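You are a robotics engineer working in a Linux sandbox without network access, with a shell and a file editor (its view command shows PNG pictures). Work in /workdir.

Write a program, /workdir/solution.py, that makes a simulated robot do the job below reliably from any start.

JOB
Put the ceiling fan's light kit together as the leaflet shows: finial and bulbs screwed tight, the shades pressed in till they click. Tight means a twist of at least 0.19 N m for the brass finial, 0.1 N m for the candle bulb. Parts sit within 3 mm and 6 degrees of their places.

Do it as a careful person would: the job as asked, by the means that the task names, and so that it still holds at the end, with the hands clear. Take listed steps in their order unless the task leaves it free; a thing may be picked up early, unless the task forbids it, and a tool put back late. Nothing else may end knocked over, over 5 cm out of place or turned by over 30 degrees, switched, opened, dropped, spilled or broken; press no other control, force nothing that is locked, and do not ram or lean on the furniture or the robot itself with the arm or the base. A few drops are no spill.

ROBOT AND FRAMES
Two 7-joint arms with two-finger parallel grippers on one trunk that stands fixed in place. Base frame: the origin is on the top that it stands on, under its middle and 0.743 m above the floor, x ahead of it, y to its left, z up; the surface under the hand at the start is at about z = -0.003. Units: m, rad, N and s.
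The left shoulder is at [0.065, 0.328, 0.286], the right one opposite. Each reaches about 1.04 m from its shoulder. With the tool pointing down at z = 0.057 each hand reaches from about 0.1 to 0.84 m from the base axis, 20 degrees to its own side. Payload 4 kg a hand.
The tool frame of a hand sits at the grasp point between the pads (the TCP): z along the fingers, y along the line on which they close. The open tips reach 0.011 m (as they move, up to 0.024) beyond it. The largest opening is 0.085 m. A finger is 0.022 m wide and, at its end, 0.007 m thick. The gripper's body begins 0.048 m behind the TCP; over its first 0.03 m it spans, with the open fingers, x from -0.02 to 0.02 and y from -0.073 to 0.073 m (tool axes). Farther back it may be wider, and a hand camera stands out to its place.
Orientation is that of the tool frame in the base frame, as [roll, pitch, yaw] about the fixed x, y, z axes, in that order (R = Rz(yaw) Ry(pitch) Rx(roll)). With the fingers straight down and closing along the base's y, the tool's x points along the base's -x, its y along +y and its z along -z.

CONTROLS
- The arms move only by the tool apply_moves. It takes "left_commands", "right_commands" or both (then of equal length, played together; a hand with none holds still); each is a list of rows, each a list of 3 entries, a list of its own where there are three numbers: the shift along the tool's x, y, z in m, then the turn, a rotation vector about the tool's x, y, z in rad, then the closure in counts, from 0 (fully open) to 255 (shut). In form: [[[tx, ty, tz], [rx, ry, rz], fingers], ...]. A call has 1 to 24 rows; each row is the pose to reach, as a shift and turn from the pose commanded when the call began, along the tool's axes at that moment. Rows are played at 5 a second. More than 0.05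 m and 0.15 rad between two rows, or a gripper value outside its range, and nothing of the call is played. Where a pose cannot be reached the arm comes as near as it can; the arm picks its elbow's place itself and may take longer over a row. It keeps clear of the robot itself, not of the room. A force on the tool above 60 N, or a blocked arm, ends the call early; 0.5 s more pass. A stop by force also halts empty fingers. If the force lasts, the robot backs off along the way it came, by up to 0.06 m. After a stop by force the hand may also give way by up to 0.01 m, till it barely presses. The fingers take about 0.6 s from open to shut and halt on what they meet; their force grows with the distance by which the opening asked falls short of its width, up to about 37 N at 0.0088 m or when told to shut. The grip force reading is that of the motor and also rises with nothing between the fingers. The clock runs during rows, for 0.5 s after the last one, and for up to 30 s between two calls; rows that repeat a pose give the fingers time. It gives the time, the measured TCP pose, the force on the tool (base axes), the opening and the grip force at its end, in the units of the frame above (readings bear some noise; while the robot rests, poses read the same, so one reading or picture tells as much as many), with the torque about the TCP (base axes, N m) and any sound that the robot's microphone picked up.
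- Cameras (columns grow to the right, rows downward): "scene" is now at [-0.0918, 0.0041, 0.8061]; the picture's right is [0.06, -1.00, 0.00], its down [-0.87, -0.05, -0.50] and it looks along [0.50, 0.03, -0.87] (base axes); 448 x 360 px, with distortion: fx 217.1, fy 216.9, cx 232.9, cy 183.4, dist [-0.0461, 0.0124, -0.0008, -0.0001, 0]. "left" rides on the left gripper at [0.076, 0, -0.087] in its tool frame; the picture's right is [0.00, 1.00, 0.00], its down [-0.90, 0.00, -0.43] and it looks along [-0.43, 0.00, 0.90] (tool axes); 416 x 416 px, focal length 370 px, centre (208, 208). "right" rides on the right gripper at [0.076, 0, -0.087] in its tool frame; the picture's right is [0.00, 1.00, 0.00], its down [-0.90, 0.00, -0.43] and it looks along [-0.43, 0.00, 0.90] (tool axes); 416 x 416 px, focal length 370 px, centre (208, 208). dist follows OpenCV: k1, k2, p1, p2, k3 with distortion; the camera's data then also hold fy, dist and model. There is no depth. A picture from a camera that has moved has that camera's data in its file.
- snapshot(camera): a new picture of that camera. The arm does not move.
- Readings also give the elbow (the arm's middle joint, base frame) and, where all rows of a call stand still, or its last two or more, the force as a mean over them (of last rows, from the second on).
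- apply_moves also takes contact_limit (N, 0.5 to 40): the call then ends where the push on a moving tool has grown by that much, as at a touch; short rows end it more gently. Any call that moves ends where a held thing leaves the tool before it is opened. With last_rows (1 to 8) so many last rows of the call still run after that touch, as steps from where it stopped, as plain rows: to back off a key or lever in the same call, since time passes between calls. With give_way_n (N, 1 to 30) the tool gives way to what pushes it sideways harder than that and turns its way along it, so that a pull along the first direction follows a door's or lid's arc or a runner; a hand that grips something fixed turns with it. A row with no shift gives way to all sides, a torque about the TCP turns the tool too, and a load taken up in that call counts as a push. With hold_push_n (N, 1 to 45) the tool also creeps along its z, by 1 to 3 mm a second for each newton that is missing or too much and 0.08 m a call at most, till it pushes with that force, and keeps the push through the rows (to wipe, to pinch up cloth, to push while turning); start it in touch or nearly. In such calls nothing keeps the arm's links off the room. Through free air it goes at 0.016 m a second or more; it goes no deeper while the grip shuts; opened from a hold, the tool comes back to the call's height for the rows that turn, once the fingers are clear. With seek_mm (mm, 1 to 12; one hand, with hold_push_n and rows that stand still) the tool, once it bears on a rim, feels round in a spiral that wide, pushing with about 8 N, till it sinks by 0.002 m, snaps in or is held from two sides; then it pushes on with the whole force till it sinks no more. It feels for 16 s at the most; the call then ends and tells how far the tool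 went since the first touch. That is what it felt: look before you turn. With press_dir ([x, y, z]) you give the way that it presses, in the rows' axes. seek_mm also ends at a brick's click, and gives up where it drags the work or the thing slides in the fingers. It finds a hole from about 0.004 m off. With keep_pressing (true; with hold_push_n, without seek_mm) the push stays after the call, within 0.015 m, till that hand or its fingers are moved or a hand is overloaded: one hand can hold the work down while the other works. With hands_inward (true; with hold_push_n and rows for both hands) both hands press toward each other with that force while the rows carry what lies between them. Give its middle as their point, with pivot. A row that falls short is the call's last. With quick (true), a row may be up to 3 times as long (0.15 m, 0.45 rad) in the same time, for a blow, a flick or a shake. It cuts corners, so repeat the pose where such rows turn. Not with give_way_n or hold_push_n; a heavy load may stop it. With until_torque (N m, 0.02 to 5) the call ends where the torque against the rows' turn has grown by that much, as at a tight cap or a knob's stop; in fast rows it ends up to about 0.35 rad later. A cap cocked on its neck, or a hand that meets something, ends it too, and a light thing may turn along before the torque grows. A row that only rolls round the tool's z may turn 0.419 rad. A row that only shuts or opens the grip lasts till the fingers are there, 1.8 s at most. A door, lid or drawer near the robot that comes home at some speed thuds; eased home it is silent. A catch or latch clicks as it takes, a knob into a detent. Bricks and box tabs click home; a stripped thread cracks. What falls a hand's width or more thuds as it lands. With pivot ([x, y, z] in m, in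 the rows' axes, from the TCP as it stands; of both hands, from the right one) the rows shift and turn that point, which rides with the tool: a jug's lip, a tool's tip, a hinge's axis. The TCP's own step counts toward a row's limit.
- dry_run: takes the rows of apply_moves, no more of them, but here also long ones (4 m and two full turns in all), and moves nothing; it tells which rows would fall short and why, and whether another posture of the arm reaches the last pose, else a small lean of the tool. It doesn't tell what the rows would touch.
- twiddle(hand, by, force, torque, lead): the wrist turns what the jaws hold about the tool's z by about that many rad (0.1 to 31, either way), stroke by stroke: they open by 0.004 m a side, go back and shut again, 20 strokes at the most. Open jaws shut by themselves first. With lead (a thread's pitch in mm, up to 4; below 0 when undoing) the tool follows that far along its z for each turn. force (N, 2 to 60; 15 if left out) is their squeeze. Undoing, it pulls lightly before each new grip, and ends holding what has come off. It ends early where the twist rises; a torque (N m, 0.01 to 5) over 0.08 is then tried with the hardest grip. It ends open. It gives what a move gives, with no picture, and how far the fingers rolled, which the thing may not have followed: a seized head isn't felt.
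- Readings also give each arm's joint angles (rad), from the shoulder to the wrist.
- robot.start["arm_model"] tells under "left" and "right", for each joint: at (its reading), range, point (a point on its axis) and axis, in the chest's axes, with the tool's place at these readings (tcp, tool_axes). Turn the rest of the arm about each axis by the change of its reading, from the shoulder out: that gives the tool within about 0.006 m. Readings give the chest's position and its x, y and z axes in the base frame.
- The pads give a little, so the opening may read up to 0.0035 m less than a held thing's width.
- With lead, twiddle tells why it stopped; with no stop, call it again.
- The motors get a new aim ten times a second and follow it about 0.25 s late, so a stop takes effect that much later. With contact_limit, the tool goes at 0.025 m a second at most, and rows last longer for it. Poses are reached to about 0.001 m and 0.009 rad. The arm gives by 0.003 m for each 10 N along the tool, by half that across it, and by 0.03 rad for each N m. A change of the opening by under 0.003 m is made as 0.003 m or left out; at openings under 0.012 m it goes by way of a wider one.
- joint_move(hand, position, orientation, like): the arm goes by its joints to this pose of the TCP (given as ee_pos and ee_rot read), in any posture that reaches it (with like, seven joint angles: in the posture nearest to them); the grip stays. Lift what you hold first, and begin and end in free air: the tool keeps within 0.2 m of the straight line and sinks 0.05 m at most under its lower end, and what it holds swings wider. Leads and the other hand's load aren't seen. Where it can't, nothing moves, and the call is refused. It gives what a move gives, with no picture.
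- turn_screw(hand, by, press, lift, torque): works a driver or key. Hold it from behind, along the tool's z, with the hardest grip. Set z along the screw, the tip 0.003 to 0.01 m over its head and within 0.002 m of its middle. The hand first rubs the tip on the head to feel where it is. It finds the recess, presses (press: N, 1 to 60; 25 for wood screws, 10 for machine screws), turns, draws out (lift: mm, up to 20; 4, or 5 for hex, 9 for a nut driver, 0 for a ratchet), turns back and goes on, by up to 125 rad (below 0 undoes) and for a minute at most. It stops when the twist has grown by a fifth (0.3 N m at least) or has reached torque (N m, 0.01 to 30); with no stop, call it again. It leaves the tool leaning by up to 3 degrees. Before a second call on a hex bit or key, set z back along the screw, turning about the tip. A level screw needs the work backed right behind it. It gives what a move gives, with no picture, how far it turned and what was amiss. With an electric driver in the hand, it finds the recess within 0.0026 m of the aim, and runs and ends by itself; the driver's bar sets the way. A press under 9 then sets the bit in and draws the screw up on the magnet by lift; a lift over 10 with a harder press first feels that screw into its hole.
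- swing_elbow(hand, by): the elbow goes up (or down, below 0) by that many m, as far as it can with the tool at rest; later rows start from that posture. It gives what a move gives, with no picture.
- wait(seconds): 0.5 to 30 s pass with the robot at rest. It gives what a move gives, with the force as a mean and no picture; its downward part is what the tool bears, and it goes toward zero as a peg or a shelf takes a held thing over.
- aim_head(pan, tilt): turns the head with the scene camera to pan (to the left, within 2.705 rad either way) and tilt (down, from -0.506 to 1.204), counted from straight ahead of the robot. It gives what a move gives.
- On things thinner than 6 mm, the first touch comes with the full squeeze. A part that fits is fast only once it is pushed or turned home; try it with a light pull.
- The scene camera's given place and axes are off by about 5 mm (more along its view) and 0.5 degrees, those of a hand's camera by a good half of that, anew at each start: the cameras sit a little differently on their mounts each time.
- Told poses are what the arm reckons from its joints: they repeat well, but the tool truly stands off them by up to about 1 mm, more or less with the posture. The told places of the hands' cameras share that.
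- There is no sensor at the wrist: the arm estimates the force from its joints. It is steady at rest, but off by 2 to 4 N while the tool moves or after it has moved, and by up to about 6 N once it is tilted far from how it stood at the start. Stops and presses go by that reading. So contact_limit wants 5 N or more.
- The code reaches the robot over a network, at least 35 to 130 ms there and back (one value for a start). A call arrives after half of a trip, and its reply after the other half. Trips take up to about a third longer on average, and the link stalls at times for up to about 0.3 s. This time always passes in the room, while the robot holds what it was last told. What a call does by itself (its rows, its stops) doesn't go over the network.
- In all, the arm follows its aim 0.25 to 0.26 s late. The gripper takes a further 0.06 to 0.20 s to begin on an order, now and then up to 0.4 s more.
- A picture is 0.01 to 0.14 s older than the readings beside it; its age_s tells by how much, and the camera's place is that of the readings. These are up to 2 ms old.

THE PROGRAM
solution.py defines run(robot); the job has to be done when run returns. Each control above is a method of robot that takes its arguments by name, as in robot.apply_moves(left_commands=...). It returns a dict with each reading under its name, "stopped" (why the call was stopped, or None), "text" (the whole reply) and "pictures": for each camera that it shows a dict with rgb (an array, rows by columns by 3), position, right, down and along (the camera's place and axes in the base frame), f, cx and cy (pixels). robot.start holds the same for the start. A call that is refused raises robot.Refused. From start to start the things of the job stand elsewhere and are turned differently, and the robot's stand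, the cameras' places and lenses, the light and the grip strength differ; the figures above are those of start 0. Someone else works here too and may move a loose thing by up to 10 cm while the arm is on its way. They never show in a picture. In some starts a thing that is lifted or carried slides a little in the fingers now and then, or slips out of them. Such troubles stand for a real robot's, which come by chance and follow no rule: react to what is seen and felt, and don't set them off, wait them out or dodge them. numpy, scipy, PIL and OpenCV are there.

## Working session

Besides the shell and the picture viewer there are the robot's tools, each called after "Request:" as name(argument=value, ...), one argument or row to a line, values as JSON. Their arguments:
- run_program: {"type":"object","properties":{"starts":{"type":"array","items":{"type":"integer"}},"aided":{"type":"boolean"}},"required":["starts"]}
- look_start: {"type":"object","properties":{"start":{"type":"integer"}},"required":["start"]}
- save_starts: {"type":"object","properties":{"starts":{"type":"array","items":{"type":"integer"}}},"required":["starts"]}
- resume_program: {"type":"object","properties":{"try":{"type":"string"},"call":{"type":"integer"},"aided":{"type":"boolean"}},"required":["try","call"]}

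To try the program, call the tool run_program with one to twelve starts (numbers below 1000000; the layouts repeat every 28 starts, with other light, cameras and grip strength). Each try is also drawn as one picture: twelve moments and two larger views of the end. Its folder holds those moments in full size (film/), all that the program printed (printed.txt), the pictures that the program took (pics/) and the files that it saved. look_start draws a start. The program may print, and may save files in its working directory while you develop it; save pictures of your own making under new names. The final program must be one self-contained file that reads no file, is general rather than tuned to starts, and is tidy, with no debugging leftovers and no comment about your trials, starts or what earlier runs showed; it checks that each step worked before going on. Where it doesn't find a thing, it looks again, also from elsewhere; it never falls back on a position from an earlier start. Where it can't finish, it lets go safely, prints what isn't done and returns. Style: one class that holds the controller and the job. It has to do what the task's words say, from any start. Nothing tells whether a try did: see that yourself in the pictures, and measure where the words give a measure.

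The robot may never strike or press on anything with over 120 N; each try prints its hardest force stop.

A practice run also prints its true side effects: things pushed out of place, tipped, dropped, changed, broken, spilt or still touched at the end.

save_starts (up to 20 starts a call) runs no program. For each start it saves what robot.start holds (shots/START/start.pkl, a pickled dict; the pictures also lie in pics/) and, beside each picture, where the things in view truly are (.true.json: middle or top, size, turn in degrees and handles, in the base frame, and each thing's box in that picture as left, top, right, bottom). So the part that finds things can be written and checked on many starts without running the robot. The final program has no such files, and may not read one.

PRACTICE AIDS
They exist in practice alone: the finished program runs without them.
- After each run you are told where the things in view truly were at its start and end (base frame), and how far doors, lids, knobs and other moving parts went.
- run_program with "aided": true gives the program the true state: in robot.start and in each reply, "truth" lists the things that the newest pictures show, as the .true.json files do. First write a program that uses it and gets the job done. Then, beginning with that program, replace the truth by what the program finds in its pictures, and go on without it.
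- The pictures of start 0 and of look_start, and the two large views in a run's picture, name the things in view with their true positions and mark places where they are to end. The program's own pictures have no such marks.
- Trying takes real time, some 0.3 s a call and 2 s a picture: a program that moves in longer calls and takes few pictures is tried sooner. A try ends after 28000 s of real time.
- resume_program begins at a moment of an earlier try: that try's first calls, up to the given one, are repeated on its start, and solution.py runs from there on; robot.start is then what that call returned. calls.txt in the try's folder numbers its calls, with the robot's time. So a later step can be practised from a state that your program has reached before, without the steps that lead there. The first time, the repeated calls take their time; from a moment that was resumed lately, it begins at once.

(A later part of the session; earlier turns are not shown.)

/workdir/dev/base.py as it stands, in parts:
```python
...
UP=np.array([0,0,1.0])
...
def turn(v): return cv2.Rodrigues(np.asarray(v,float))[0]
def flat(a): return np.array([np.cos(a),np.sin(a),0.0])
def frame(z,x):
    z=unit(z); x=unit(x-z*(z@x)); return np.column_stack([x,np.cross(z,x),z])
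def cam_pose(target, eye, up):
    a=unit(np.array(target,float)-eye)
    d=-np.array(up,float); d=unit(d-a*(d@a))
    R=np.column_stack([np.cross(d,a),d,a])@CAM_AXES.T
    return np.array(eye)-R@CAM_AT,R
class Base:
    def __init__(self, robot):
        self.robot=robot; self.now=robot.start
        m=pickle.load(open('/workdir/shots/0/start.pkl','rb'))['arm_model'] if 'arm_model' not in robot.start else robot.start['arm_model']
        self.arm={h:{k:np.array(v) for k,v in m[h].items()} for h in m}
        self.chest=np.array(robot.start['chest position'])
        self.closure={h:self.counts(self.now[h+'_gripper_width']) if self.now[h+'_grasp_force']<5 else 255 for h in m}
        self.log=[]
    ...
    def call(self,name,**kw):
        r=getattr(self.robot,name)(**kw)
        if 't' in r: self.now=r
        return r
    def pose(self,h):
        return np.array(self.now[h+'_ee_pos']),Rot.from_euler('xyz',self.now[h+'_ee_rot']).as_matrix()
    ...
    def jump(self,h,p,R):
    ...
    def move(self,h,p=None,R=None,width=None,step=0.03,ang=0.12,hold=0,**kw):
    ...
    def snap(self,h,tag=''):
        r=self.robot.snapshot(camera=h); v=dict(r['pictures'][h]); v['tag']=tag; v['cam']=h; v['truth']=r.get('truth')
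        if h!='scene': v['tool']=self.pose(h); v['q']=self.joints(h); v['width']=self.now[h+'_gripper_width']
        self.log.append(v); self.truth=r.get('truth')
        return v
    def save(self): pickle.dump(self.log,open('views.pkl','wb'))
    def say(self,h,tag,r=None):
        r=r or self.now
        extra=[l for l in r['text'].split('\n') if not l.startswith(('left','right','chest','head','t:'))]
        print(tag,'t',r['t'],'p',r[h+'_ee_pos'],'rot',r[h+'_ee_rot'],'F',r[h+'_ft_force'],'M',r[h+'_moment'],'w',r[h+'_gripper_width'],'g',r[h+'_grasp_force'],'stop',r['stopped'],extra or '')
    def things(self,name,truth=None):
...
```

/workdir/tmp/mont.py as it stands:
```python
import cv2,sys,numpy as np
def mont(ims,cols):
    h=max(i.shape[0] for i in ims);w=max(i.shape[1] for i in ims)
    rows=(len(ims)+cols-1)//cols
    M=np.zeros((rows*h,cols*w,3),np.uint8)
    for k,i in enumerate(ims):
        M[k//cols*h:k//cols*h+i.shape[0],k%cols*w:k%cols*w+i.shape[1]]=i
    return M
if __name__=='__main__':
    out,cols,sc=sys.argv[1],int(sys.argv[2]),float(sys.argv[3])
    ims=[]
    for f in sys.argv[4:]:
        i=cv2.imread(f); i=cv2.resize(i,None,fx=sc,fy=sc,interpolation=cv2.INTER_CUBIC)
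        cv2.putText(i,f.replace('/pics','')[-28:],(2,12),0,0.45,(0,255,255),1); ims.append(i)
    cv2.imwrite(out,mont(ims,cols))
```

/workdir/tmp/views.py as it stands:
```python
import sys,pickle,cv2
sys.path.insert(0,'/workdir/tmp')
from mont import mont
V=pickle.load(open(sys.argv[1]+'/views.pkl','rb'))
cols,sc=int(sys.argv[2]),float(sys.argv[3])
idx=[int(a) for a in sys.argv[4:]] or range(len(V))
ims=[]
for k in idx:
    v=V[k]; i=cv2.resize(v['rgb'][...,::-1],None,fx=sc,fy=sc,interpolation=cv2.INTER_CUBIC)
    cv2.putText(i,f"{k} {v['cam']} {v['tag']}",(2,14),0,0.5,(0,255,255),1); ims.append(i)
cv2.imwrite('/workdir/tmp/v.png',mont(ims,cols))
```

View /workdir/tmp/v.png

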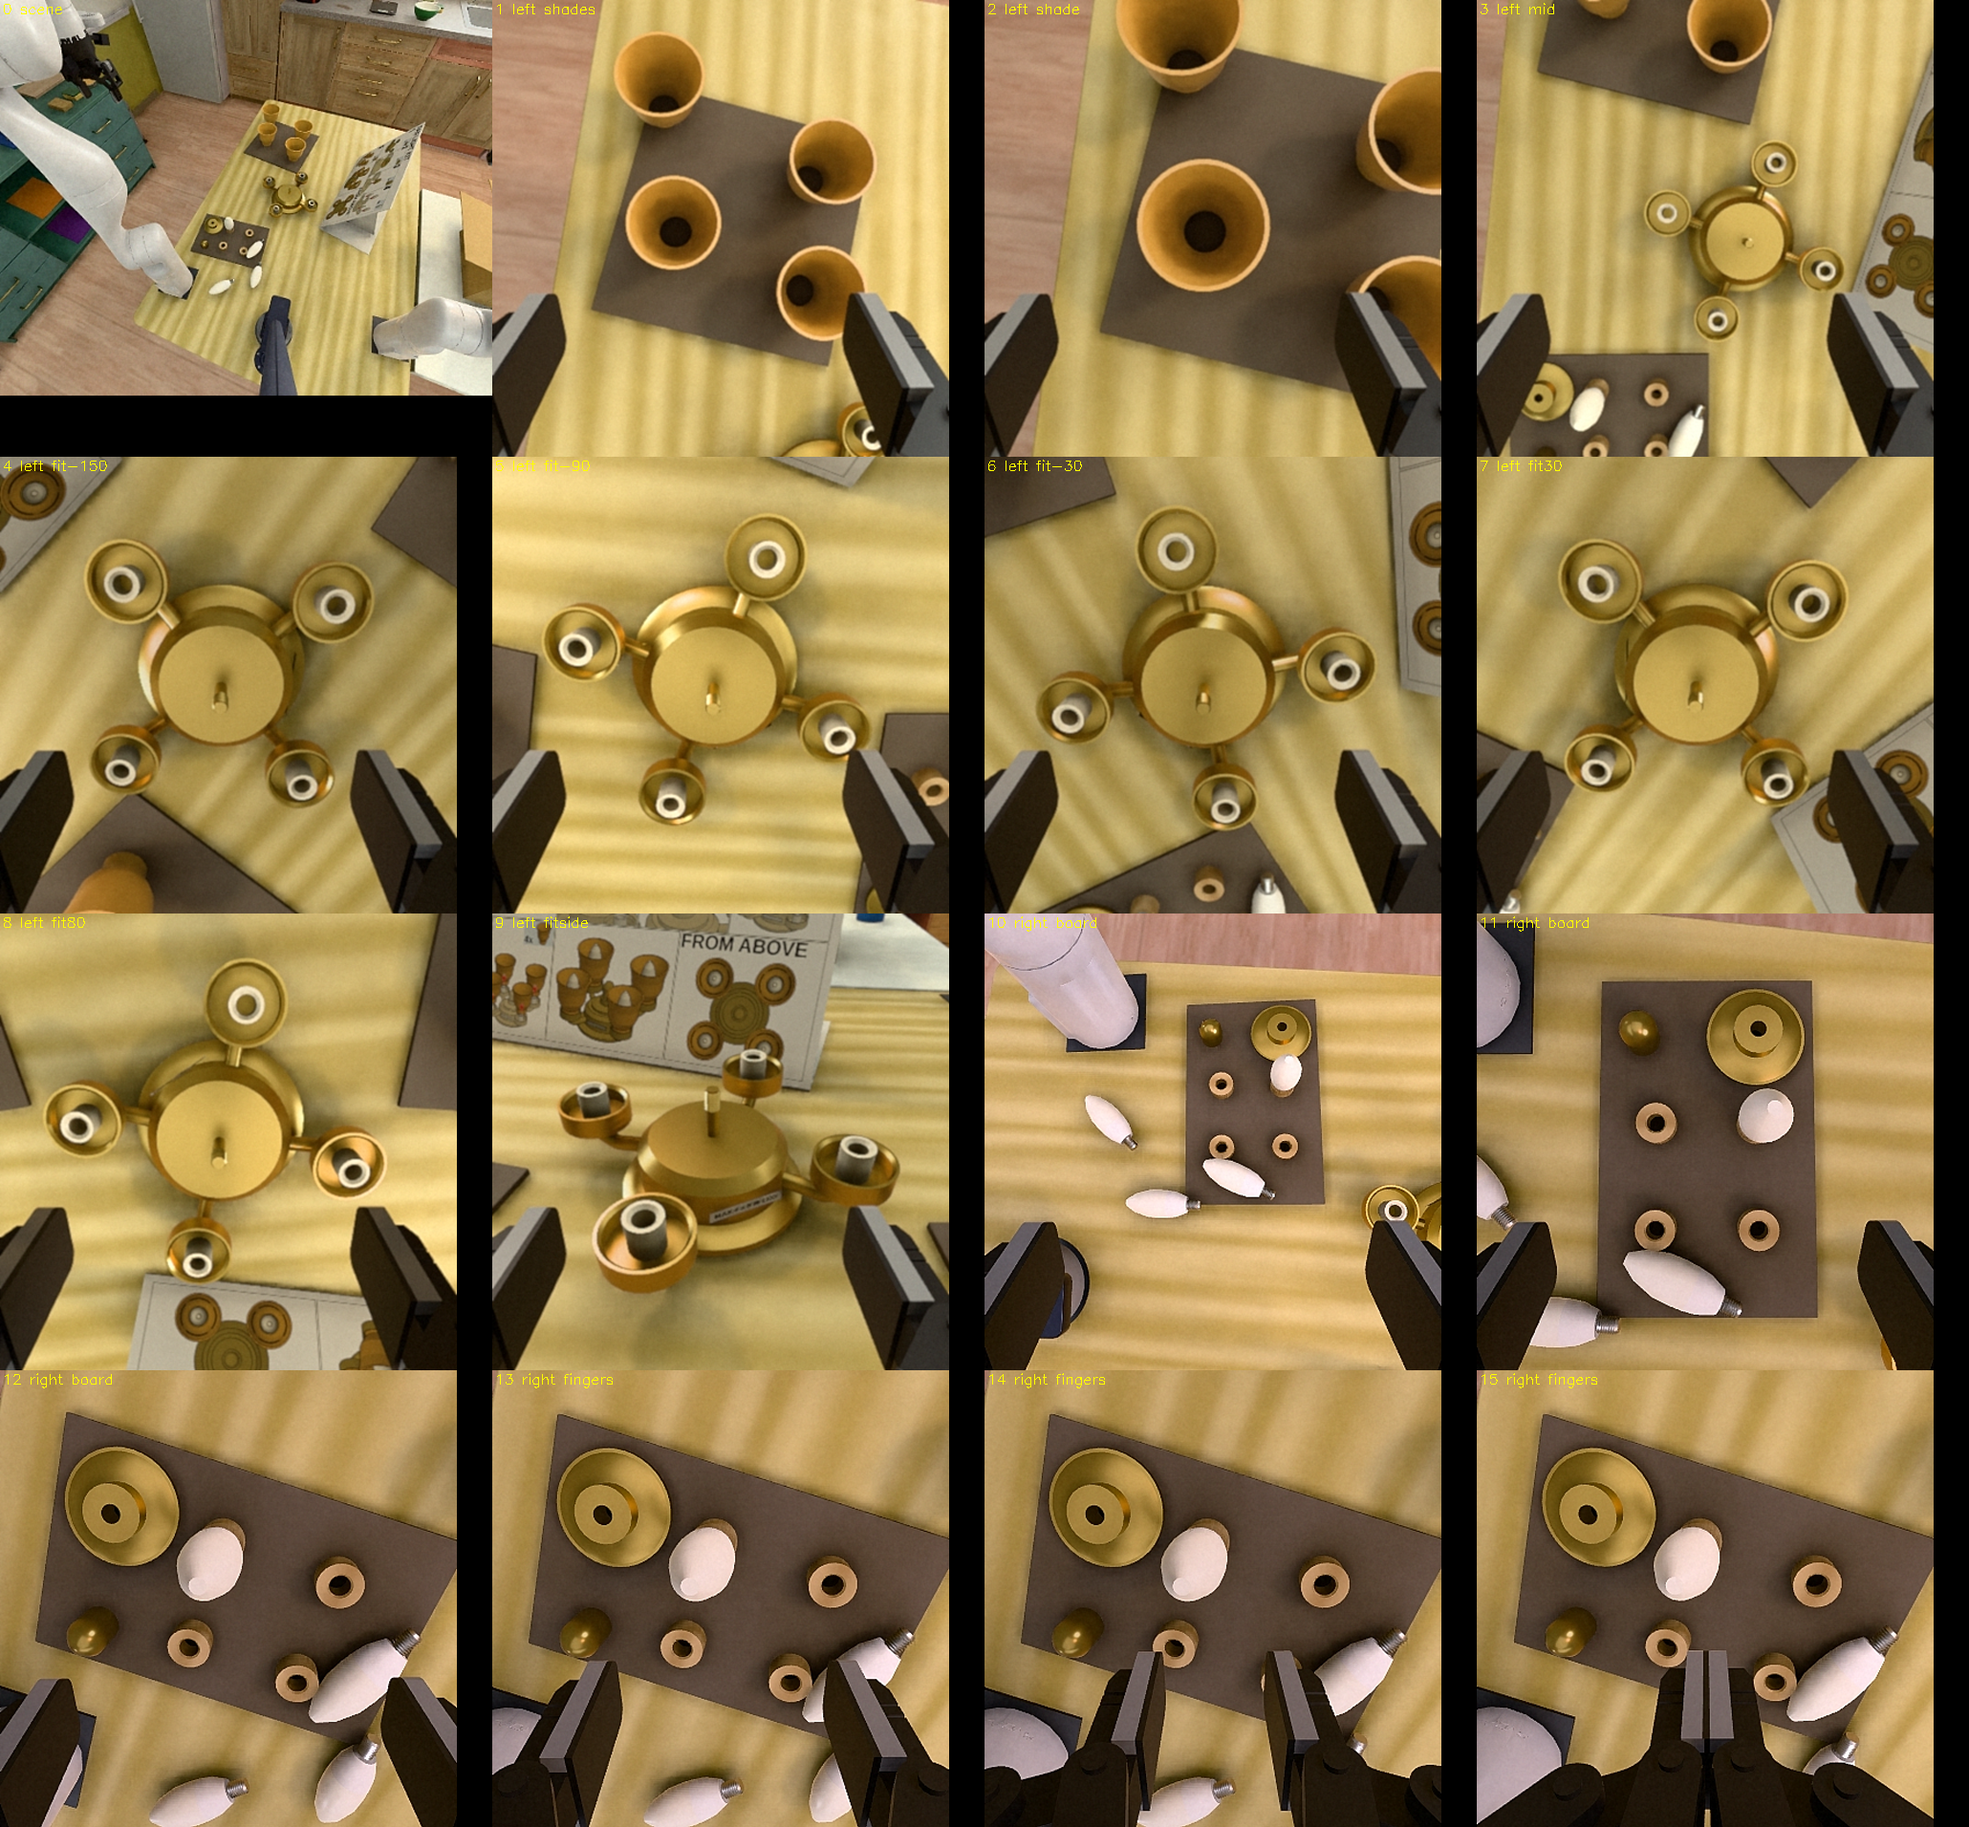

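```bash
cd /workdir; cat > dev/vis.py <<'E'
from scipy.optimize import least_squares
def camera(v,c=np.zeros(6)):
    C=np.column_stack([v['right'],v['down'],v['along']])
    return v['position']+C@c[:3],C@turn(c[3:])
def project(v,P,c=np.zeros(6)):
    o,C=camera(v,c); X=(np.asarray(P)-o)@C
    return X[...,:2]/X[...,2:]*v['f']+[v['cx']-0.5,v['cy']-0.5]
def ray(v,uv,c=np.zeros(6)):
    o,C=camera(v,c); uv=np.asarray(uv,float)
    d=np.concatenate([(uv-[v['cx']-0.5,v['cy']-0.5])/v['f'],np.ones(uv.shape[:-1]+(1,))],-1)@C.T
    return o,d
def on_plane(v,uv,z,c=np.zeros(6)):
    o,d=ray(v,uv,c); return o+d*((z-o[2])/d[...,2:])
def ring(r,h=0,n=32):
    a=np.arange(n)*2*np.pi/n; return np.column_stack([r*np.cos(a),r*np.sin(a),np.full(n,h)])
def normals(uv):
    t=np.roll(uv,-1,0)-np.roll(uv,1,0); n=np.column_stack([t[:,1],-t[:,0]]); n/=np.linalg.norm(n,axis=1)[:,None]+1e-9
    return n*np.sign(np.sum(n*(uv-uv.mean(0))))
def sample(img,uv):
    return cv2.remap(img,uv[...,0].astype(np.float32),uv[...,1].astype(np.float32),cv2.INTER_LINEAR,borderMode=cv2.BORDER_REPLICATE)
def edges(img,uv,n,reach,sign=0):
    t=np.arange(-reach-1,reach+1.01,0.5)
    pr=sample(img,uv[:,None]+t[None,:,None]*n[:,None])
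    d=pr[:,2:]-pr[:,:-2]
    g=np.linalg.norm(d,axis=2) if sign==0 else np.maximum(-sign*d,0)
    t=t[1:-1]
    w=g*np.exp(-0.5*(t/reach)**2)
    peak=(g[:,1:-1]>=g[:,2:])&(g[:,1:-1]>=g[:,:-2])
    k=np.argmax(w[:,1:-1]*peak,1)+1; i=np.arange(len(uv))
    a,b,c=g[i,k-1],g[i,k],g[i,k+1]
    off=t[k]+0.25*(a-c)/np.minimum(a-2*b+c,-1e-6)
    return off,b*peak[i,k-1]
E
cat > tmp/fit1.py <<'E'
exec(open('/workdir/dev/base.py').read()); exec(open('/workdir/dev/vis.py').read())
import sys; sys.path.insert(0,'/workdir/tmp'); from mont import mont
V=pickle.load(open('/workdir/runs/005_start3/views.pkl','rb'))[3:10]
for v in V: v['img']=cv2.GaussianBlur(v['rgb'].astype(np.float32),(0,0),0.7); v['blue']=np.ascontiguousarray(v['img'][...,2])
s=0.182/0.185
# x y yaw arm zs rs | rc zc | rd zd | cal
x=np.r_[0.467,0.048,np.radians(-155+45),0.0935,0.066,0.0105,0.0255,0.058,0.042,0.049,np.zeros(6)]
def pts(x,stage):
    out=[]
    for k in range(4):
        c=np.r_[x[:2],0]+x[3]*flat(x[2]+k*np.pi/2)
        out.append((c+ring(x[5],x[4]),'blue',1))
        if stage: out.append((c+ring(x[6],x[7]),'img',0))
    if stage: out.append((np.r_[x[:2],0]+ring(x[8],x[9],64),'img',0))
    return out
for it,reach in enumerate([9,6,4,3,2,2,2,1.5,1.5]):
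    stage=it>=4; obs=[]
    for v in V:
        T=[];N=[];W=[]
        for P,ch,sg in pts(x,stage):
            uv=project(v,P,x[10:]); n=normals(uv); off,g=edges(v[ch],uv,n,reach if ch=='blue' or it>5 else 4,sg)
            T.append(uv+off[:,None]*n);N.append(n);W.append((g>4)*(1 if ch=='blue' else 0.3))
        obs.append((np.vstack(T),np.vstack(N),np.concatenate(W)))
    def res(y):
        P=np.vstack([p[0] for p in pts(y,stage)])
        return np.concatenate([np.sum((project(v,P,y[10:])-T)*N,1)*W for v,(T,N,W) in zip(V,obs)]+[y[10:13]/0.01,y[13:]/0.02,(y-x)[:10]*10])
    r=least_squares(res,x,loss='cauchy',f_scale=max(0.3,reach/6),x_scale='jac'); x=r.x
    print(it,x[:10],x[10:],np.median(np.abs(r.fun)))
print('nominal arm',x[3]/s,'zs',(x[4]+0.002)/s,x[5]/s,x[6]/s,(x[7]+.002)/s,x[8]/s,(x[9]+.002)/s)
ims=[]
for v,(T,N,W) in zip(V,obs):
    im=cv2.resize(v['rgb'][...,::-1],None,fx=3,fy=3,interpolation=cv2.INTER_CUBIC)
    P=np.vstack([p[0] for p in pts(x,1)]+[np.r_[x[:2],0]+ring(0.004,0.081,12)])
    uv=project(v,P,x[10:])
    e=(np.sum((T-uv[:len(T)])*N,1)[:,None]*N*(W>0.5)[:,None])
    print([ (np.round(e[k*64:k*64+32].mean(0)*2,2)) for k in range(4)])
    for u in uv: cv2.circle(im,tuple(np.round((u+.5)*3-.5).astype(int)),1,(255,0,0),-1)
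    ims.append(im[100:1100,100:1150])
cv2.imwrite('/workdir/tmp/v.png',mont([ims[2],ims[6]],2))
pickle.dump(x,open('/workdir/tmp/fit3.pkl','wb'))
E
python3 tmp/fit1.py
```

```text
0 [ 0.4665  0.0488 -1.9327  0.0932  0.0614  0.0097  0.0255  0.058   0.042   0.049 ] [ 0.0039  0.0002 -0.0017 -0.0035  0.0053  0.0083] 1.2116297673426455
1 [ 0.4664  0.0489 -1.9295  0.0928  0.061   0.0106  0.0255  0.058   0.042   0.049 ] [ 0.0042  0.0002 -0.0013 -0.0034  0.0054  0.0036] 0.2287717503685924
2 [ 0.4664  0.049  -1.93    0.0927  0.061   0.0106  0.0255  0.058   0.042   0.049 ] [ 0.0042  0.0002 -0.0012 -0.0033  0.0054  0.0042] 0.23077977231566008
3 [ 0.4664  0.049  -1.93    0.0927  0.061   0.0106  0.0255  0.058   0.042   0.049 ] [ 0.0042  0.0002 -0.0012 -0.0033  0.0054  0.0042] 0.23119363236565874
4 [ 0.4664  0.049  -1.9299  0.0926  0.061   0.0106  0.0245  0.0547  0.0435  0.0452] [ 0.0042  0.0002 -0.001  -0.0034  0.0055  0.004 ] 0.18824153983223418
5 [ 0.4664  0.049  -1.9304  0.0926  0.061   0.0106  0.0237  0.0516  0.0435  0.0452] [ 0.0042  0.0003 -0.001  -0.0032  0.0056  0.0046] 0.13024278203843453
6 [ 0.4664  0.049  -1.9303  0.0927  0.061   0.0106  0.0237  0.0513  0.0435  0.0452] [ 0.0042  0.0003 -0.0011 -0.0032  0.0055  0.0044] 0.10939035617262649
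7 [ 0.4664  0.049  -1.9302  0.0927  0.061   0.0106  0.0236  0.0512  0.0435  0.0452] [ 0.0042  0.0003 -0.0011 -0.0033  0.0055  0.0042] 0.10030081453901266
8 [ 0.4664  0.049  -1.9299  0.0927  0.061   0.0106  0.0236  0.0512  0.0435  0.0452] [ 0.0042  0.0003 -0.001  -0.0034  0.0056  0.0039] 0.10127498226305337
nominal arm 0.09417953093213222 zs 0.06402541047403289 0.0108062796407445 0.024019683135896527 0.05404674087092784 0.04420697157820716 0.047970787445069225
[array([-0.12, -0.06]), array([-0.11,  0.01]), array([ 0.06, -0.01]), array([ 0.09, -0.13])]
[array([ 0.06, -0.16]), array([ 0.09, -0.36]), array([0.09, 0.03]), array([ 0.32, -0.06])]
[array([-0.51, -0.01]), array([-0.58,  0.16]), array([-0.39,  0.25]), array([0.03, 0.45])]
[array([0.56, 0.19]), array([0.54, 0.09]), array([0.15, 0.34]), array([0.43, 0.29])]
[array([ 0.15, -0.47]), array([ 0.12, -0.3 ]), array([ 0.13, -0.12]), array([ 0.33, -0.24])]
[array([-0.1 , -0.19]), array([-0.18,  0.15]), array([-0.37,  0.23]), array([-0.28,  0.32])]
[array([-0.27,  0.11]), array([-0.1 ,  0.26]), array([-0.12, -0.12]), array([-0.46,  0.25])]
```

View /workdir/tmp/v.png

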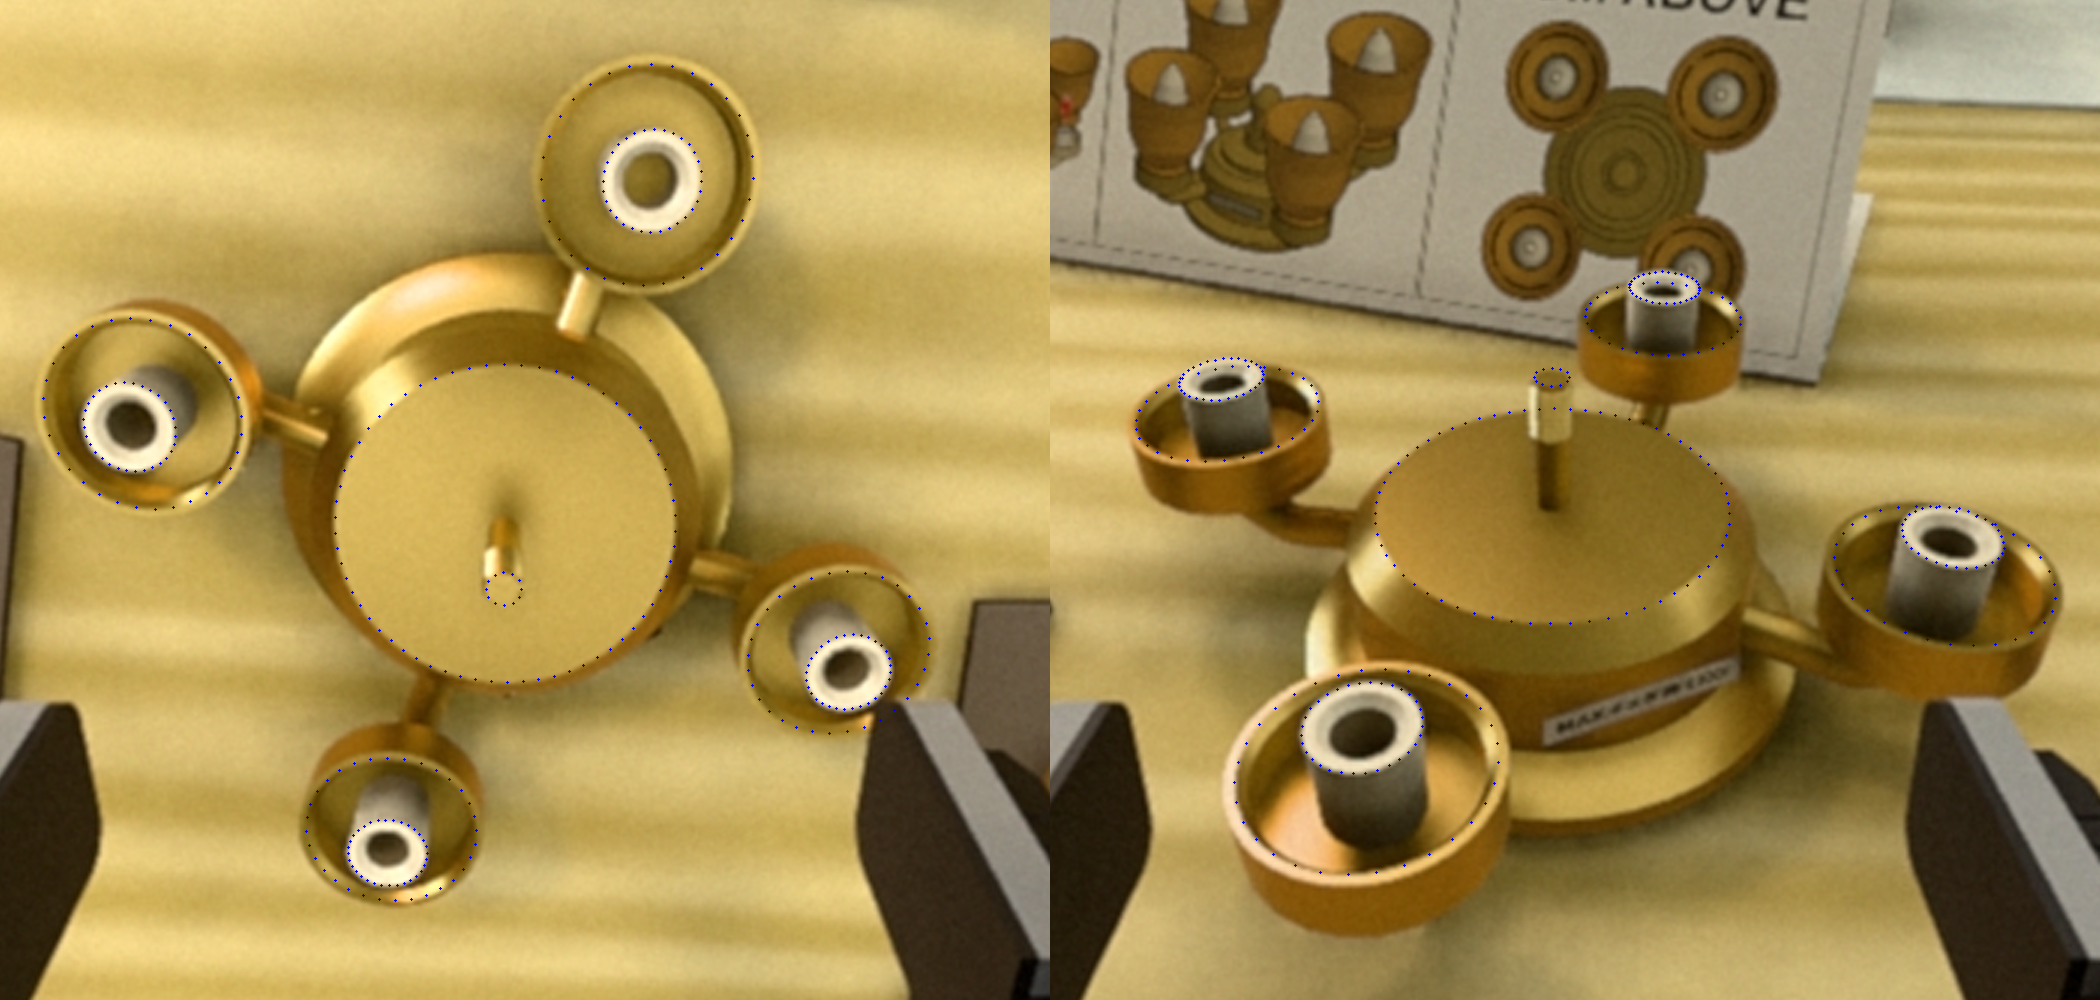

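```bash
cd /workdir; cat > dev/e2.py <<'E'
def run(robot):
    b=Base(robot); h='right'
    F=np.array([0.4664,0.049,-0.002]); s=0.984
    sock=[F+0.0927*flat(-1.93+k*np.pi/2) for k in range(4)]
    for g in ('left','right'):
        p,R=b.pose(g); b.move(g,[p[0],p[1],0.40])
    b.jump('left',*cam_pose(F+[0,0,0.09],F+[0.02,0.30,0.2],UP))
    R=frame(-UP,flat(0.9))
    def pick(xy,z,w):
        b.jump(h,np.r_[xy,0.2],R); b.move(h,np.r_[xy,z+0.05],R,w+0.014); b.move(h,np.r_[xy,z],R,contact_limit=10); b.say(h,'down')
        b.move(h,width=0,hold=2); b.say(h,'grip'); b.move(h,np.r_[xy,0.22],R); b.snap(h,'held')
    def truth(n): print('   ',[(t['name'][-6:],t['centre'],t['yaw'],t['tilt']) for t in b.truth if n in t['name'] or 'fitter' in t['name']])
    pick([0.282,0.291],0.041,0.034)
    b.move(h,np.r_[F[:2],0.22],R); b.move(h,np.r_[F[:2],0.125],R);b.move(h,np.r_[F[:2],0.122],R); b.snap('left','cover over'); truth('cover')
    b.move(h,np.r_[F[:2],0.078],R,step=0.004,contact_limit=6); b.say(h,'cover down'); b.snap('left','cover down'); truth('cover')
    b.move(h,width=0.05,hold=2); b.move(h,np.r_[F[:2],0.22],R); b.snap('left','cover on'); truth('cover')
    b.move(h,width=0.04)
    pick([0.199,0.291],0.036,0.026)
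    b.move(h,np.r_[F[:2],0.22],R); b.move(h,np.r_[F[:2],0.125],R);b.move(h,np.r_[F[:2],0.122],R); b.snap('left','finial over'); truth('finial')
    b.move(h,np.r_[F[:2],0.095],R,step=0.004,contact_limit=6); b.say(h,'finial down'); b.snap('left','finial down'); truth('finial')
    b.move(h,width=0.04,hold=2); b.snap('left','finial free'); truth('finial')
    for k in range(3):
        r=b.call('twiddle',hand=h,by=6.0,force=15,torque=0.25,lead=1.5); b.say(h,'tw',r); b.snap('left','tw'); truth('finial')
    b.save()
E
cat dev/base.py dev/e2.py > solution.py
```

```text
(no output)
```

Request:
run_program(
  starts=[3],
  aided=true,
)

```text
start 3: the program ran to its end; ended at 154 s after 39 calls; force stops 0; side effects: none; picture: runs/006_start3/film.png
truly, at the start (base frame, m): fan light fitter middle [0.467, 0.048, 0.039], turned -155.0 degrees; brass centre cover middle [0.282, 0.291, 0.015], turned 180.0 degrees; brass finial middle [0.199, 0.291, 0.021], turned 180.0 degrees; candle bulb middle [0.281, 0.226, 0.047], turned 180.0 degrees; candle bulb middle [0.143, 0.091, 0.014], turned 99.0 degrees; candle bulb middle [0.079, 0.186, 0.014], turned -51.0 degrees; candle bulb middle [0.229, 0.117, 0.019], turned 60.0 degrees; amber tulip shade middle [0.894, 0.22, 0.045], turned -124.0 degrees; amber tulip shade middle [0.753, 0.205, 0.045], turned 103.0 degrees; amber tulip shade middle [0.814, 0.054, 0.045], turned 166.0 degrees; amber tulip shade middle [0.69, 0.069, 0.045], turned -141.0 degrees; fan light leaflet middle [0.542, -0.239, 0.131], turned 162.0 degrees; bulb board middle [0.246, 0.212, 0.009], turned 180.0 degrees; shade board middle [0.766, 0.133, 0.001], turned 166.0 degrees
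truly, at the end (base frame, m): fan light fitter middle [0.467, 0.048, 0.039], turned -157.0 degrees; brass centre cover middle [0.466, 0.049, 0.056], turned 178.0 degrees; brass finial middle [0.467, 0.048, 0.089], turned -132.0 degrees; candle bulb middle [0.281, 0.226, 0.047], turned 180.0 degrees; candle bulb middle [0.143, 0.091, 0.014], turned 99.0 degrees; candle bulb middle [0.079, 0.186, 0.014], turned -51.0 degrees; candle bulb middle [0.229, 0.117, 0.019], turned 60.0 degrees; amber tulip shade middle [0.894, 0.22, 0.045], turned -124.0 degrees; amber tulip shade middle [0.753, 0.205, 0.045], turned 103.0 degrees; bulb board middle [0.246, 0.212, 0.009], turned 180.0 degrees; fan light leaflet middle [0.542, -0.239, 0.131], turned 162.0 degrees; shade board middle [0.766, 0.133, 0.001], turned 166.0 degrees
096], 180.0, 0)]
cover down t 44.3 p [0.4662, 0.0491, 0.0819] rot [-3.136, -0.002, 0.901] F [-0.6, -0.5, 0.1] M [-0.02, -0.02, -0.15] w 0.0333 g 90.4 stop stopped in row 12 (right hand): the force on the tool changed by as much as was asked; the commanded pose now lies on the row's line, as far along as the tool got ["stopped in row 12 (right hand): the force on the tool changed by as much as was asked; the commanded pose now lies on the row's line, as far along as the tool got"]
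    [('fitter', [0.467, 0.048, 0.039], -155.0, 0), (' cover', [0.466, 0.049, 0.056], 180.0, 0)]
    [('fitter', [0.467, 0.048, 0.039], -155.0, 0), (' cover', [0.466, 0.049, 0.056], 180.0, 0)]
down t 55.4 p [0.1993, 0.2898, 0.0362] rot [-3.14, 0.002, 0.901] F [-2.7, 0.8, -0.5] M [-0.17, -0.38, -0.02] w 0.0401 g 0.0 stop None 
grip t 57.0 p [0.1989, 0.291, 0.0371] rot [-3.138, 0.0, 0.901] F [-1.8, 1.3, 0.6] M [-0.15, -0.31, -0.01] w 0.0255 g 92.4 stop None 
    [('fitter', [0.467, 0.048, 0.039], -155.0, 0), ('finial', [0.466, 0.049, 0.107], 180.0, 0)]
finial down t 66.3 p [0.467, 0.0489, 0.1089] rot [-3.14, 0.0, 0.902] F [-0.2, 0.2, 0.2] M [-0.02, -0.07, 0.03] w 0.0255 g 92.8 stop stopped in row 5 (right hand): the force on the tool changed by as much as was asked; the commanded pose now lies on the row's line, as far along as the tool got ["stopped in row 5 (right hand): the force on the tool changed by as much as was asked; the commanded pose now lies on the row's line, as far along as the tool got"]
    [('fitter', [0.467, 0.049, 0.039], -155.0, 0), ('finial', [0.467, 0.049, 0.093], 180.0, 0)]
    [('fitter', [0.467, 0.049, 0.039], -155.0, 0), ('finial', [0.467, 0.049, 0.093], 180.0, 0)]
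tw t 90.7 p [0.4667, 0.0494, 0.1077] rot [-3.136, 0.005, -1.964] F [-2.4, 0.0, 0.7] M [0.04, -0.34, -0.1] w 0.0381 g 0.0 stop None ['fingers rolled: 6.004', 'strokes: 3']
    [('fitter', [0.467, 0.049, 0.039], -156.0, 0), ('finial', [0.467, 0.049, 0.092], -165.0, 0)]
tw t 122.1 p [0.4673, 0.0494, 0.1066] rot [-3.138, -0.002, -1.679] F [-1.1, -0.9, 1.2] M [0.01, -0.21, 0.01] w 0.0381 g 0.1 stop None ['fingers rolled: 6.004', 'strokes: 3']
    [('fitter', [0.467, 0.048, 0.039], -156.0, 0), ('finial', [0.467, 0.048, 0.09], -148.0, 0)]
tw t 153.5 p [0.467, 0.0475, 0.106] rot [3.133, -0.007, -1.398] F [-1.0, 0.2, -0.5] M [-0.02, -0.06, 0.08] w 0.0381 g 0.1 stop None ['fingers rolled: 6.004', 'strokes: 3']
    [('fitter', [0.467, 0.048, 0.039], -157.0, 0), ('finial', [0.467, 0.048, 0.089], -132.0, 0)]
```

```bash
cd /workdir; cut -c1-260 runs/006_start3/printed.txt | head -12; python3 tmp/views.py runs/006_start3 4 1.15
```

```text
down t 32.4 p [0.2818, 0.2904, 0.0402] rot [3.14, 0.001, 0.899] F [0.0, -0.6, 0.7] M [0.15, 0.06, -0.03] w 0.0483 g 0.1 stop None 
grip t 34.0 p [0.2815, 0.2904, 0.0402] rot [-3.137, -0.005, 0.899] F [-0.6, 0.2, -0.4] M [0.1, 0.0, 0.07] w 0.0333 g 90.5 stop None 
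    [('fitter', [0.467, 0.048, 0.039], -155.0, 0), (' cover', [0.466, 0.049, 0.096], 180.0, 0)]
cover down t 44.3 p [0.4662, 0.0491, 0.0819] rot [-3.136, -0.002, 0.901] F [-0.6, -0.5, 0.1] M [-0.02, -0.02, -0.15] w 0.0333 g 90.4 stop stopped in row 12 (right hand): the force on the tool changed by as much as was asked; the commanded pose now lies on the 
    [('fitter', [0.467, 0.048, 0.039], -155.0, 0), (' cover', [0.466, 0.049, 0.056], 180.0, 0)]
    [('fitter', [0.467, 0.048, 0.039], -155.0, 0), (' cover', [0.466, 0.049, 0.056], 180.0, 0)]
down t 55.4 p [0.1993, 0.2898, 0.0362] rot [-3.14, 0.002, 0.901] F [-2.7, 0.8, -0.5] M [-0.17, -0.38, -0.02] w 0.0401 g 0.0 stop None 
grip t 57.0 p [0.1989, 0.291, 0.0371] rot [-3.138, 0.0, 0.901] F [-1.8, 1.3, 0.6] M [-0.15, -0.31, -0.01] w 0.0255 g 92.4 stop None 
    [('fitter', [0.467, 0.048, 0.039], -155.0, 0), ('finial', [0.466, 0.049, 0.107], 180.0, 0)]
finial down t 66.3 p [0.467, 0.0489, 0.1089] rot [-3.14, 0.0, 0.902] F [-0.2, 0.2, 0.2] M [-0.02, -0.07, 0.03] w 0.0255 g 92.8 stop stopped in row 5 (right hand): the force on the tool changed by as much as was asked; the commanded pose now lies on the row's l
    [('fitter', [0.467, 0.049, 0.039], -155.0, 0), ('finial', [0.467, 0.049, 0.093], 180.0, 0)]
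    [('fitter', [0.467, 0.049, 0.039], -155.0, 0), ('finial', [0.467, 0.049, 0.093], 180.0, 0)]
```

View /workdir/tmp/v.png

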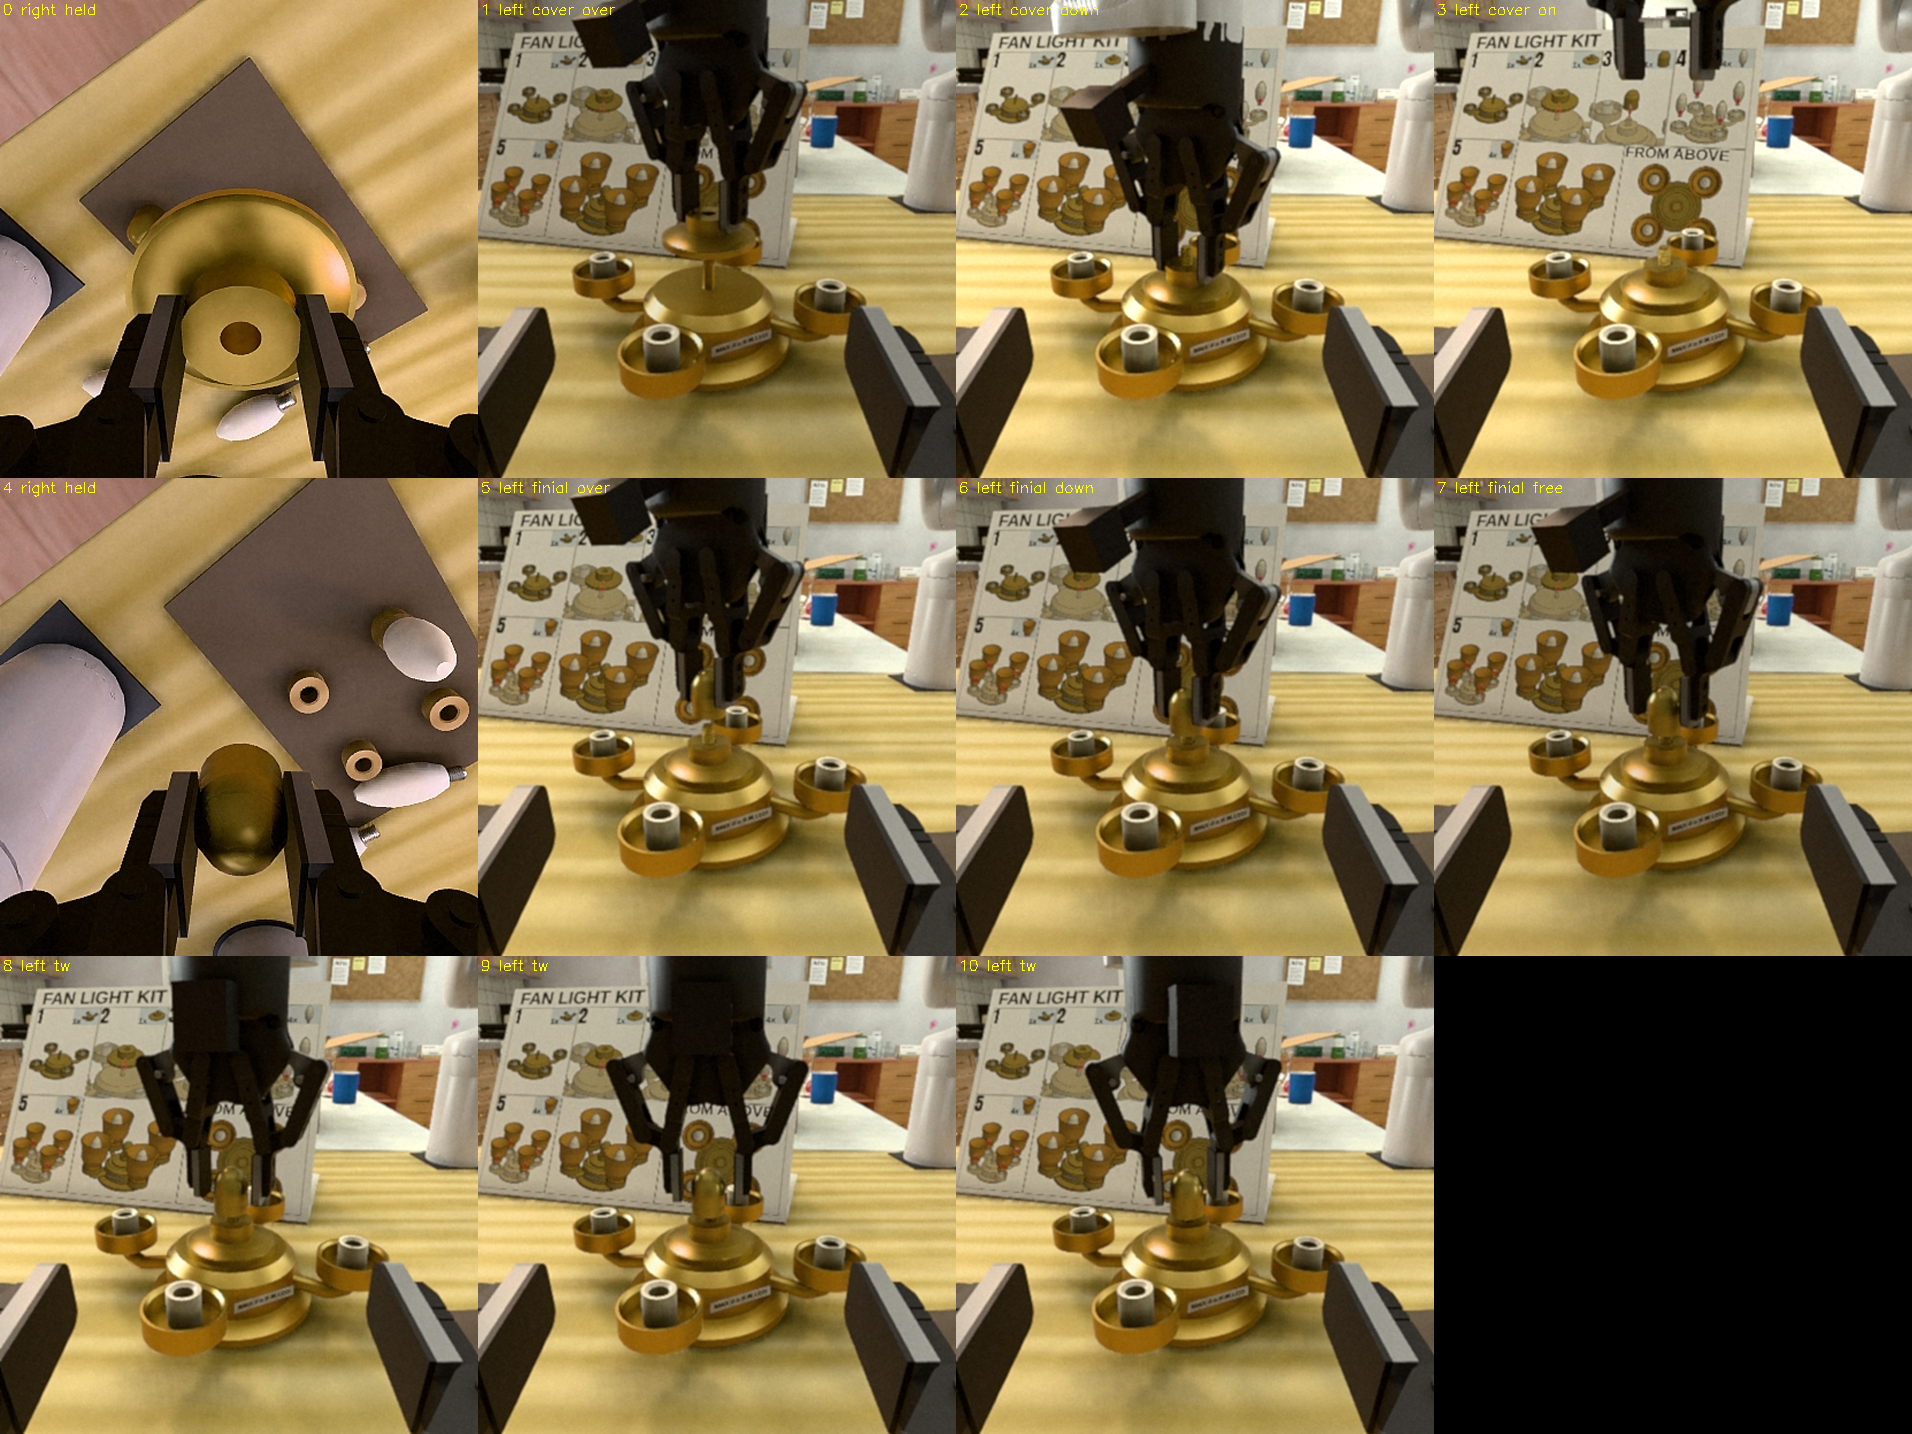

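```bash
cd /workdir; python3 - <<'E'
s=open('dev/base.py').read()
s=s.replace("""'stop',r['stopped'],extra or '')""","""'stop',(r['stopped'] or '')[:70],[e[:160] for e in extra if e!=r['stopped']] or '')""")
open('dev/base.py','w').write(s)
E
cat > dev/e3.py <<'E'
def run(robot):
    b=Base(robot); h='right'
    def truth(n): print('   ',[(t['name'][-6:],t['centre'],t['yaw'],t['tilt']) for t in b.truth if (n in t['name'] and t['centre'][0]>0.33) or 'fitter' in t['name']])
    for k in range(5):
        r=b.call('twiddle',hand=h,by=8.0,force=15,torque=0.25,lead=1.5); b.say(h,'tw',r); b.snap('left','tw'); truth('finial')
        if r['fingers rolled']<7.5: break
    print(r['text'][-600:]); print(list(r))
    b.save()
E
cat dev/base.py dev/e3.py > solution.py
```

```text
(no output)
```

Request:
resume_program(
  try="runs/006_start3",
  call=39,
  aided=true,
)

```text
start 3: the program ran to its end; ended at 356 s after 8 calls; force stops 0; side effects: none; picture: runs/007_start3/film.png
truly, at the start (base frame, m): fan light fitter middle [0.467, 0.048, 0.039], turned -155.0 degrees; brass centre cover middle [0.282, 0.291, 0.015], turned 180.0 degrees; brass finial middle [0.199, 0.291, 0.021], turned 180.0 degrees; candle bulb middle [0.281, 0.226, 0.047], turned 180.0 degrees; candle bulb middle [0.143, 0.091, 0.014], turned 99.0 degrees; candle bulb middle [0.079, 0.186, 0.014], turned -51.0 degrees; candle bulb middle [0.229, 0.117, 0.019], turned 60.0 degrees; amber tulip shade middle [0.894, 0.22, 0.045], turned -124.0 degrees; amber tulip shade middle [0.753, 0.205, 0.045], turned 103.0 degrees; amber tulip shade middle [0.814, 0.054, 0.045], turned 166.0 degrees; amber tulip shade middle [0.69, 0.069, 0.045], turned -141.0 degrees; fan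 light leaflet middle [0.542, -0.239, 0.131], turned 162.0 degrees; bulb board middle [0.246, 0.212, 0.009], turned 180.0 degrees; shade board middle [0.766, 0.133, 0.001], turned 166.0 degrees
truly, at the end (base frame, m): fan light fitter middle [0.448, 0.081, 0.039], turned -13.0 degrees; brass centre cover middle [0.448, 0.081, 0.056], turned -38.0 degrees; brass finial middle [0.448, 0.081, 0.084], turned -86.0 degrees; candle bulb middle [0.281, 0.226, 0.047], turned 180.0 degrees; candle bulb middle [0.143, 0.091, 0.014], turned 99.0 degrees; candle bulb middle [0.079, 0.186, 0.014], turned -51.0 degrees; candle bulb middle [0.229, 0.117, 0.019], turned 60.0 degrees; amber tulip shade middle [0.894, 0.22, 0.045], turned -124.0 degrees; amber tulip shade middle [0.753, 0.205, 0.045], turned 103.0 degrees; amber tulip shade middle [0.814, 0.054, 0.045], turned 166.0 degrees; amber tulip shade middle [0.69, 0.069, 0.045], turned -141.0 degrees; bulb board middle [0.246, 0.212, 0.009], turned 180.0 degrees; fan light leaflet middle [0.542, -0.239, 0.131], turned 162.0 degrees; shade board middle [0.766, 0.133, 0.001], turned 166.0 degrees
tw t 198.2 p [0.4673, 0.048, 0.104] rot [3.133, 0.012, 0.014] F [-1.4, 1.2, 0.0] M [-0.23, -0.27, -0.03] w 0.0381 g 0.0 stop  ['fingers rolled: 7.994', 'strokes: 4']
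    [('fitter', [0.466, 0.048, 0.039], -158.0, 0), ('finial', [0.466, 0.048, 0.087], 128.0, 0)]
tw t 233.6 p [0.4636, 0.0459, 0.1043] rot [3.133, -0.012, -1.703] F [0.7, 1.3, 0.4] M [-0.21, 0.09, -0.06] w 0.0381 g 0.3 stop  ['fingers rolled: 7.994', 'strokes: 4']
    [('fitter', [0.463, 0.047, 0.039], -162.0, 0), ('finial', [0.463, 0.047, 0.085], 29.0, 0)]
tw t 287.2 p [0.4654, 0.0508, 0.1065] rot [3.116, 0.016, -0.278] F [-0.8, -1.5, -0.6] M [0.08, -0.07, -0.06] w 0.0377 g 0.1 stop  ['fingers rolled: 7.994', 'strokes: 5']
    [('fitter', [0.461, 0.056, 0.039], 108.0, 0), ('finial', [0.461, 0.056, 0.084], 37.0, 0)]
tw t 356.0 p [0.4481, 0.0745, 0.1144] rot [3.126, -0.017, -1.738] F [-0.9, 1.4, -1.9] M [-0.15, -0.05, -0.08] w 0.0367 g 0.0 stop  ['fingers rolled: 6.754', 'strokes: 8']
    [('fitter', [0.448, 0.081, 0.039], -13.0, 0), ('finial', [0.448, 0.081, 0.084], -86.0, 0)]
0.649, 1.321, -0.26, 1.536, -0.913, 1.642, 2.756]
left_elbow: [0.381, 0.5811, 0.391]
right_ee_pos: [0.4481, 0.0745, 0.1144]
right_ee_rot: [3.126, -0.017, -1.738]
right_ft_force: [-0.9, 1.4, -1.9]
right_mean force: [-1.15, 0.75, -1.44]
right_moment: [-0.15, -0.05, -0.08]
right_gripper_width: 0.0367
right_grasp_force: 0.0
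right_joint angles: [1.044, 0.81, 0.457, 1.335, -0.368, 1.103, -2.276]
right_elbow: [0.219, -0.0681, 0.5741]
chest position: [0.0001, -0.0001, 0.2858]
chest axes: [[1.0, 0.0, 0.0], [0.0, 1.0, 0.0], [0.0, 0.0, 1.0]]
head pan, tilt: [0.267, 0.988]
fingers rolled: 6.754
strokes: 8
['stopped', 'text', 't', 'left_ee_pos', 'left_ee_rot', 'left_ft_force', 'left_mean force', 'left_moment', 'left_gripper_width', 'left_grasp_force', 'left_joint angles', 'left_elbow', 'right_ee_pos', 'right_ee_rot', 'right_ft_force', 'right_mean force', 'right_moment', 'right_gripper_width', 'right_grasp_force', 'right_joint angles', 'right_elbow', 'chest position', 'chest axes', 'head pan, tilt', 'fingers rolled', 'strokes', 'truth', 'pictures']
```

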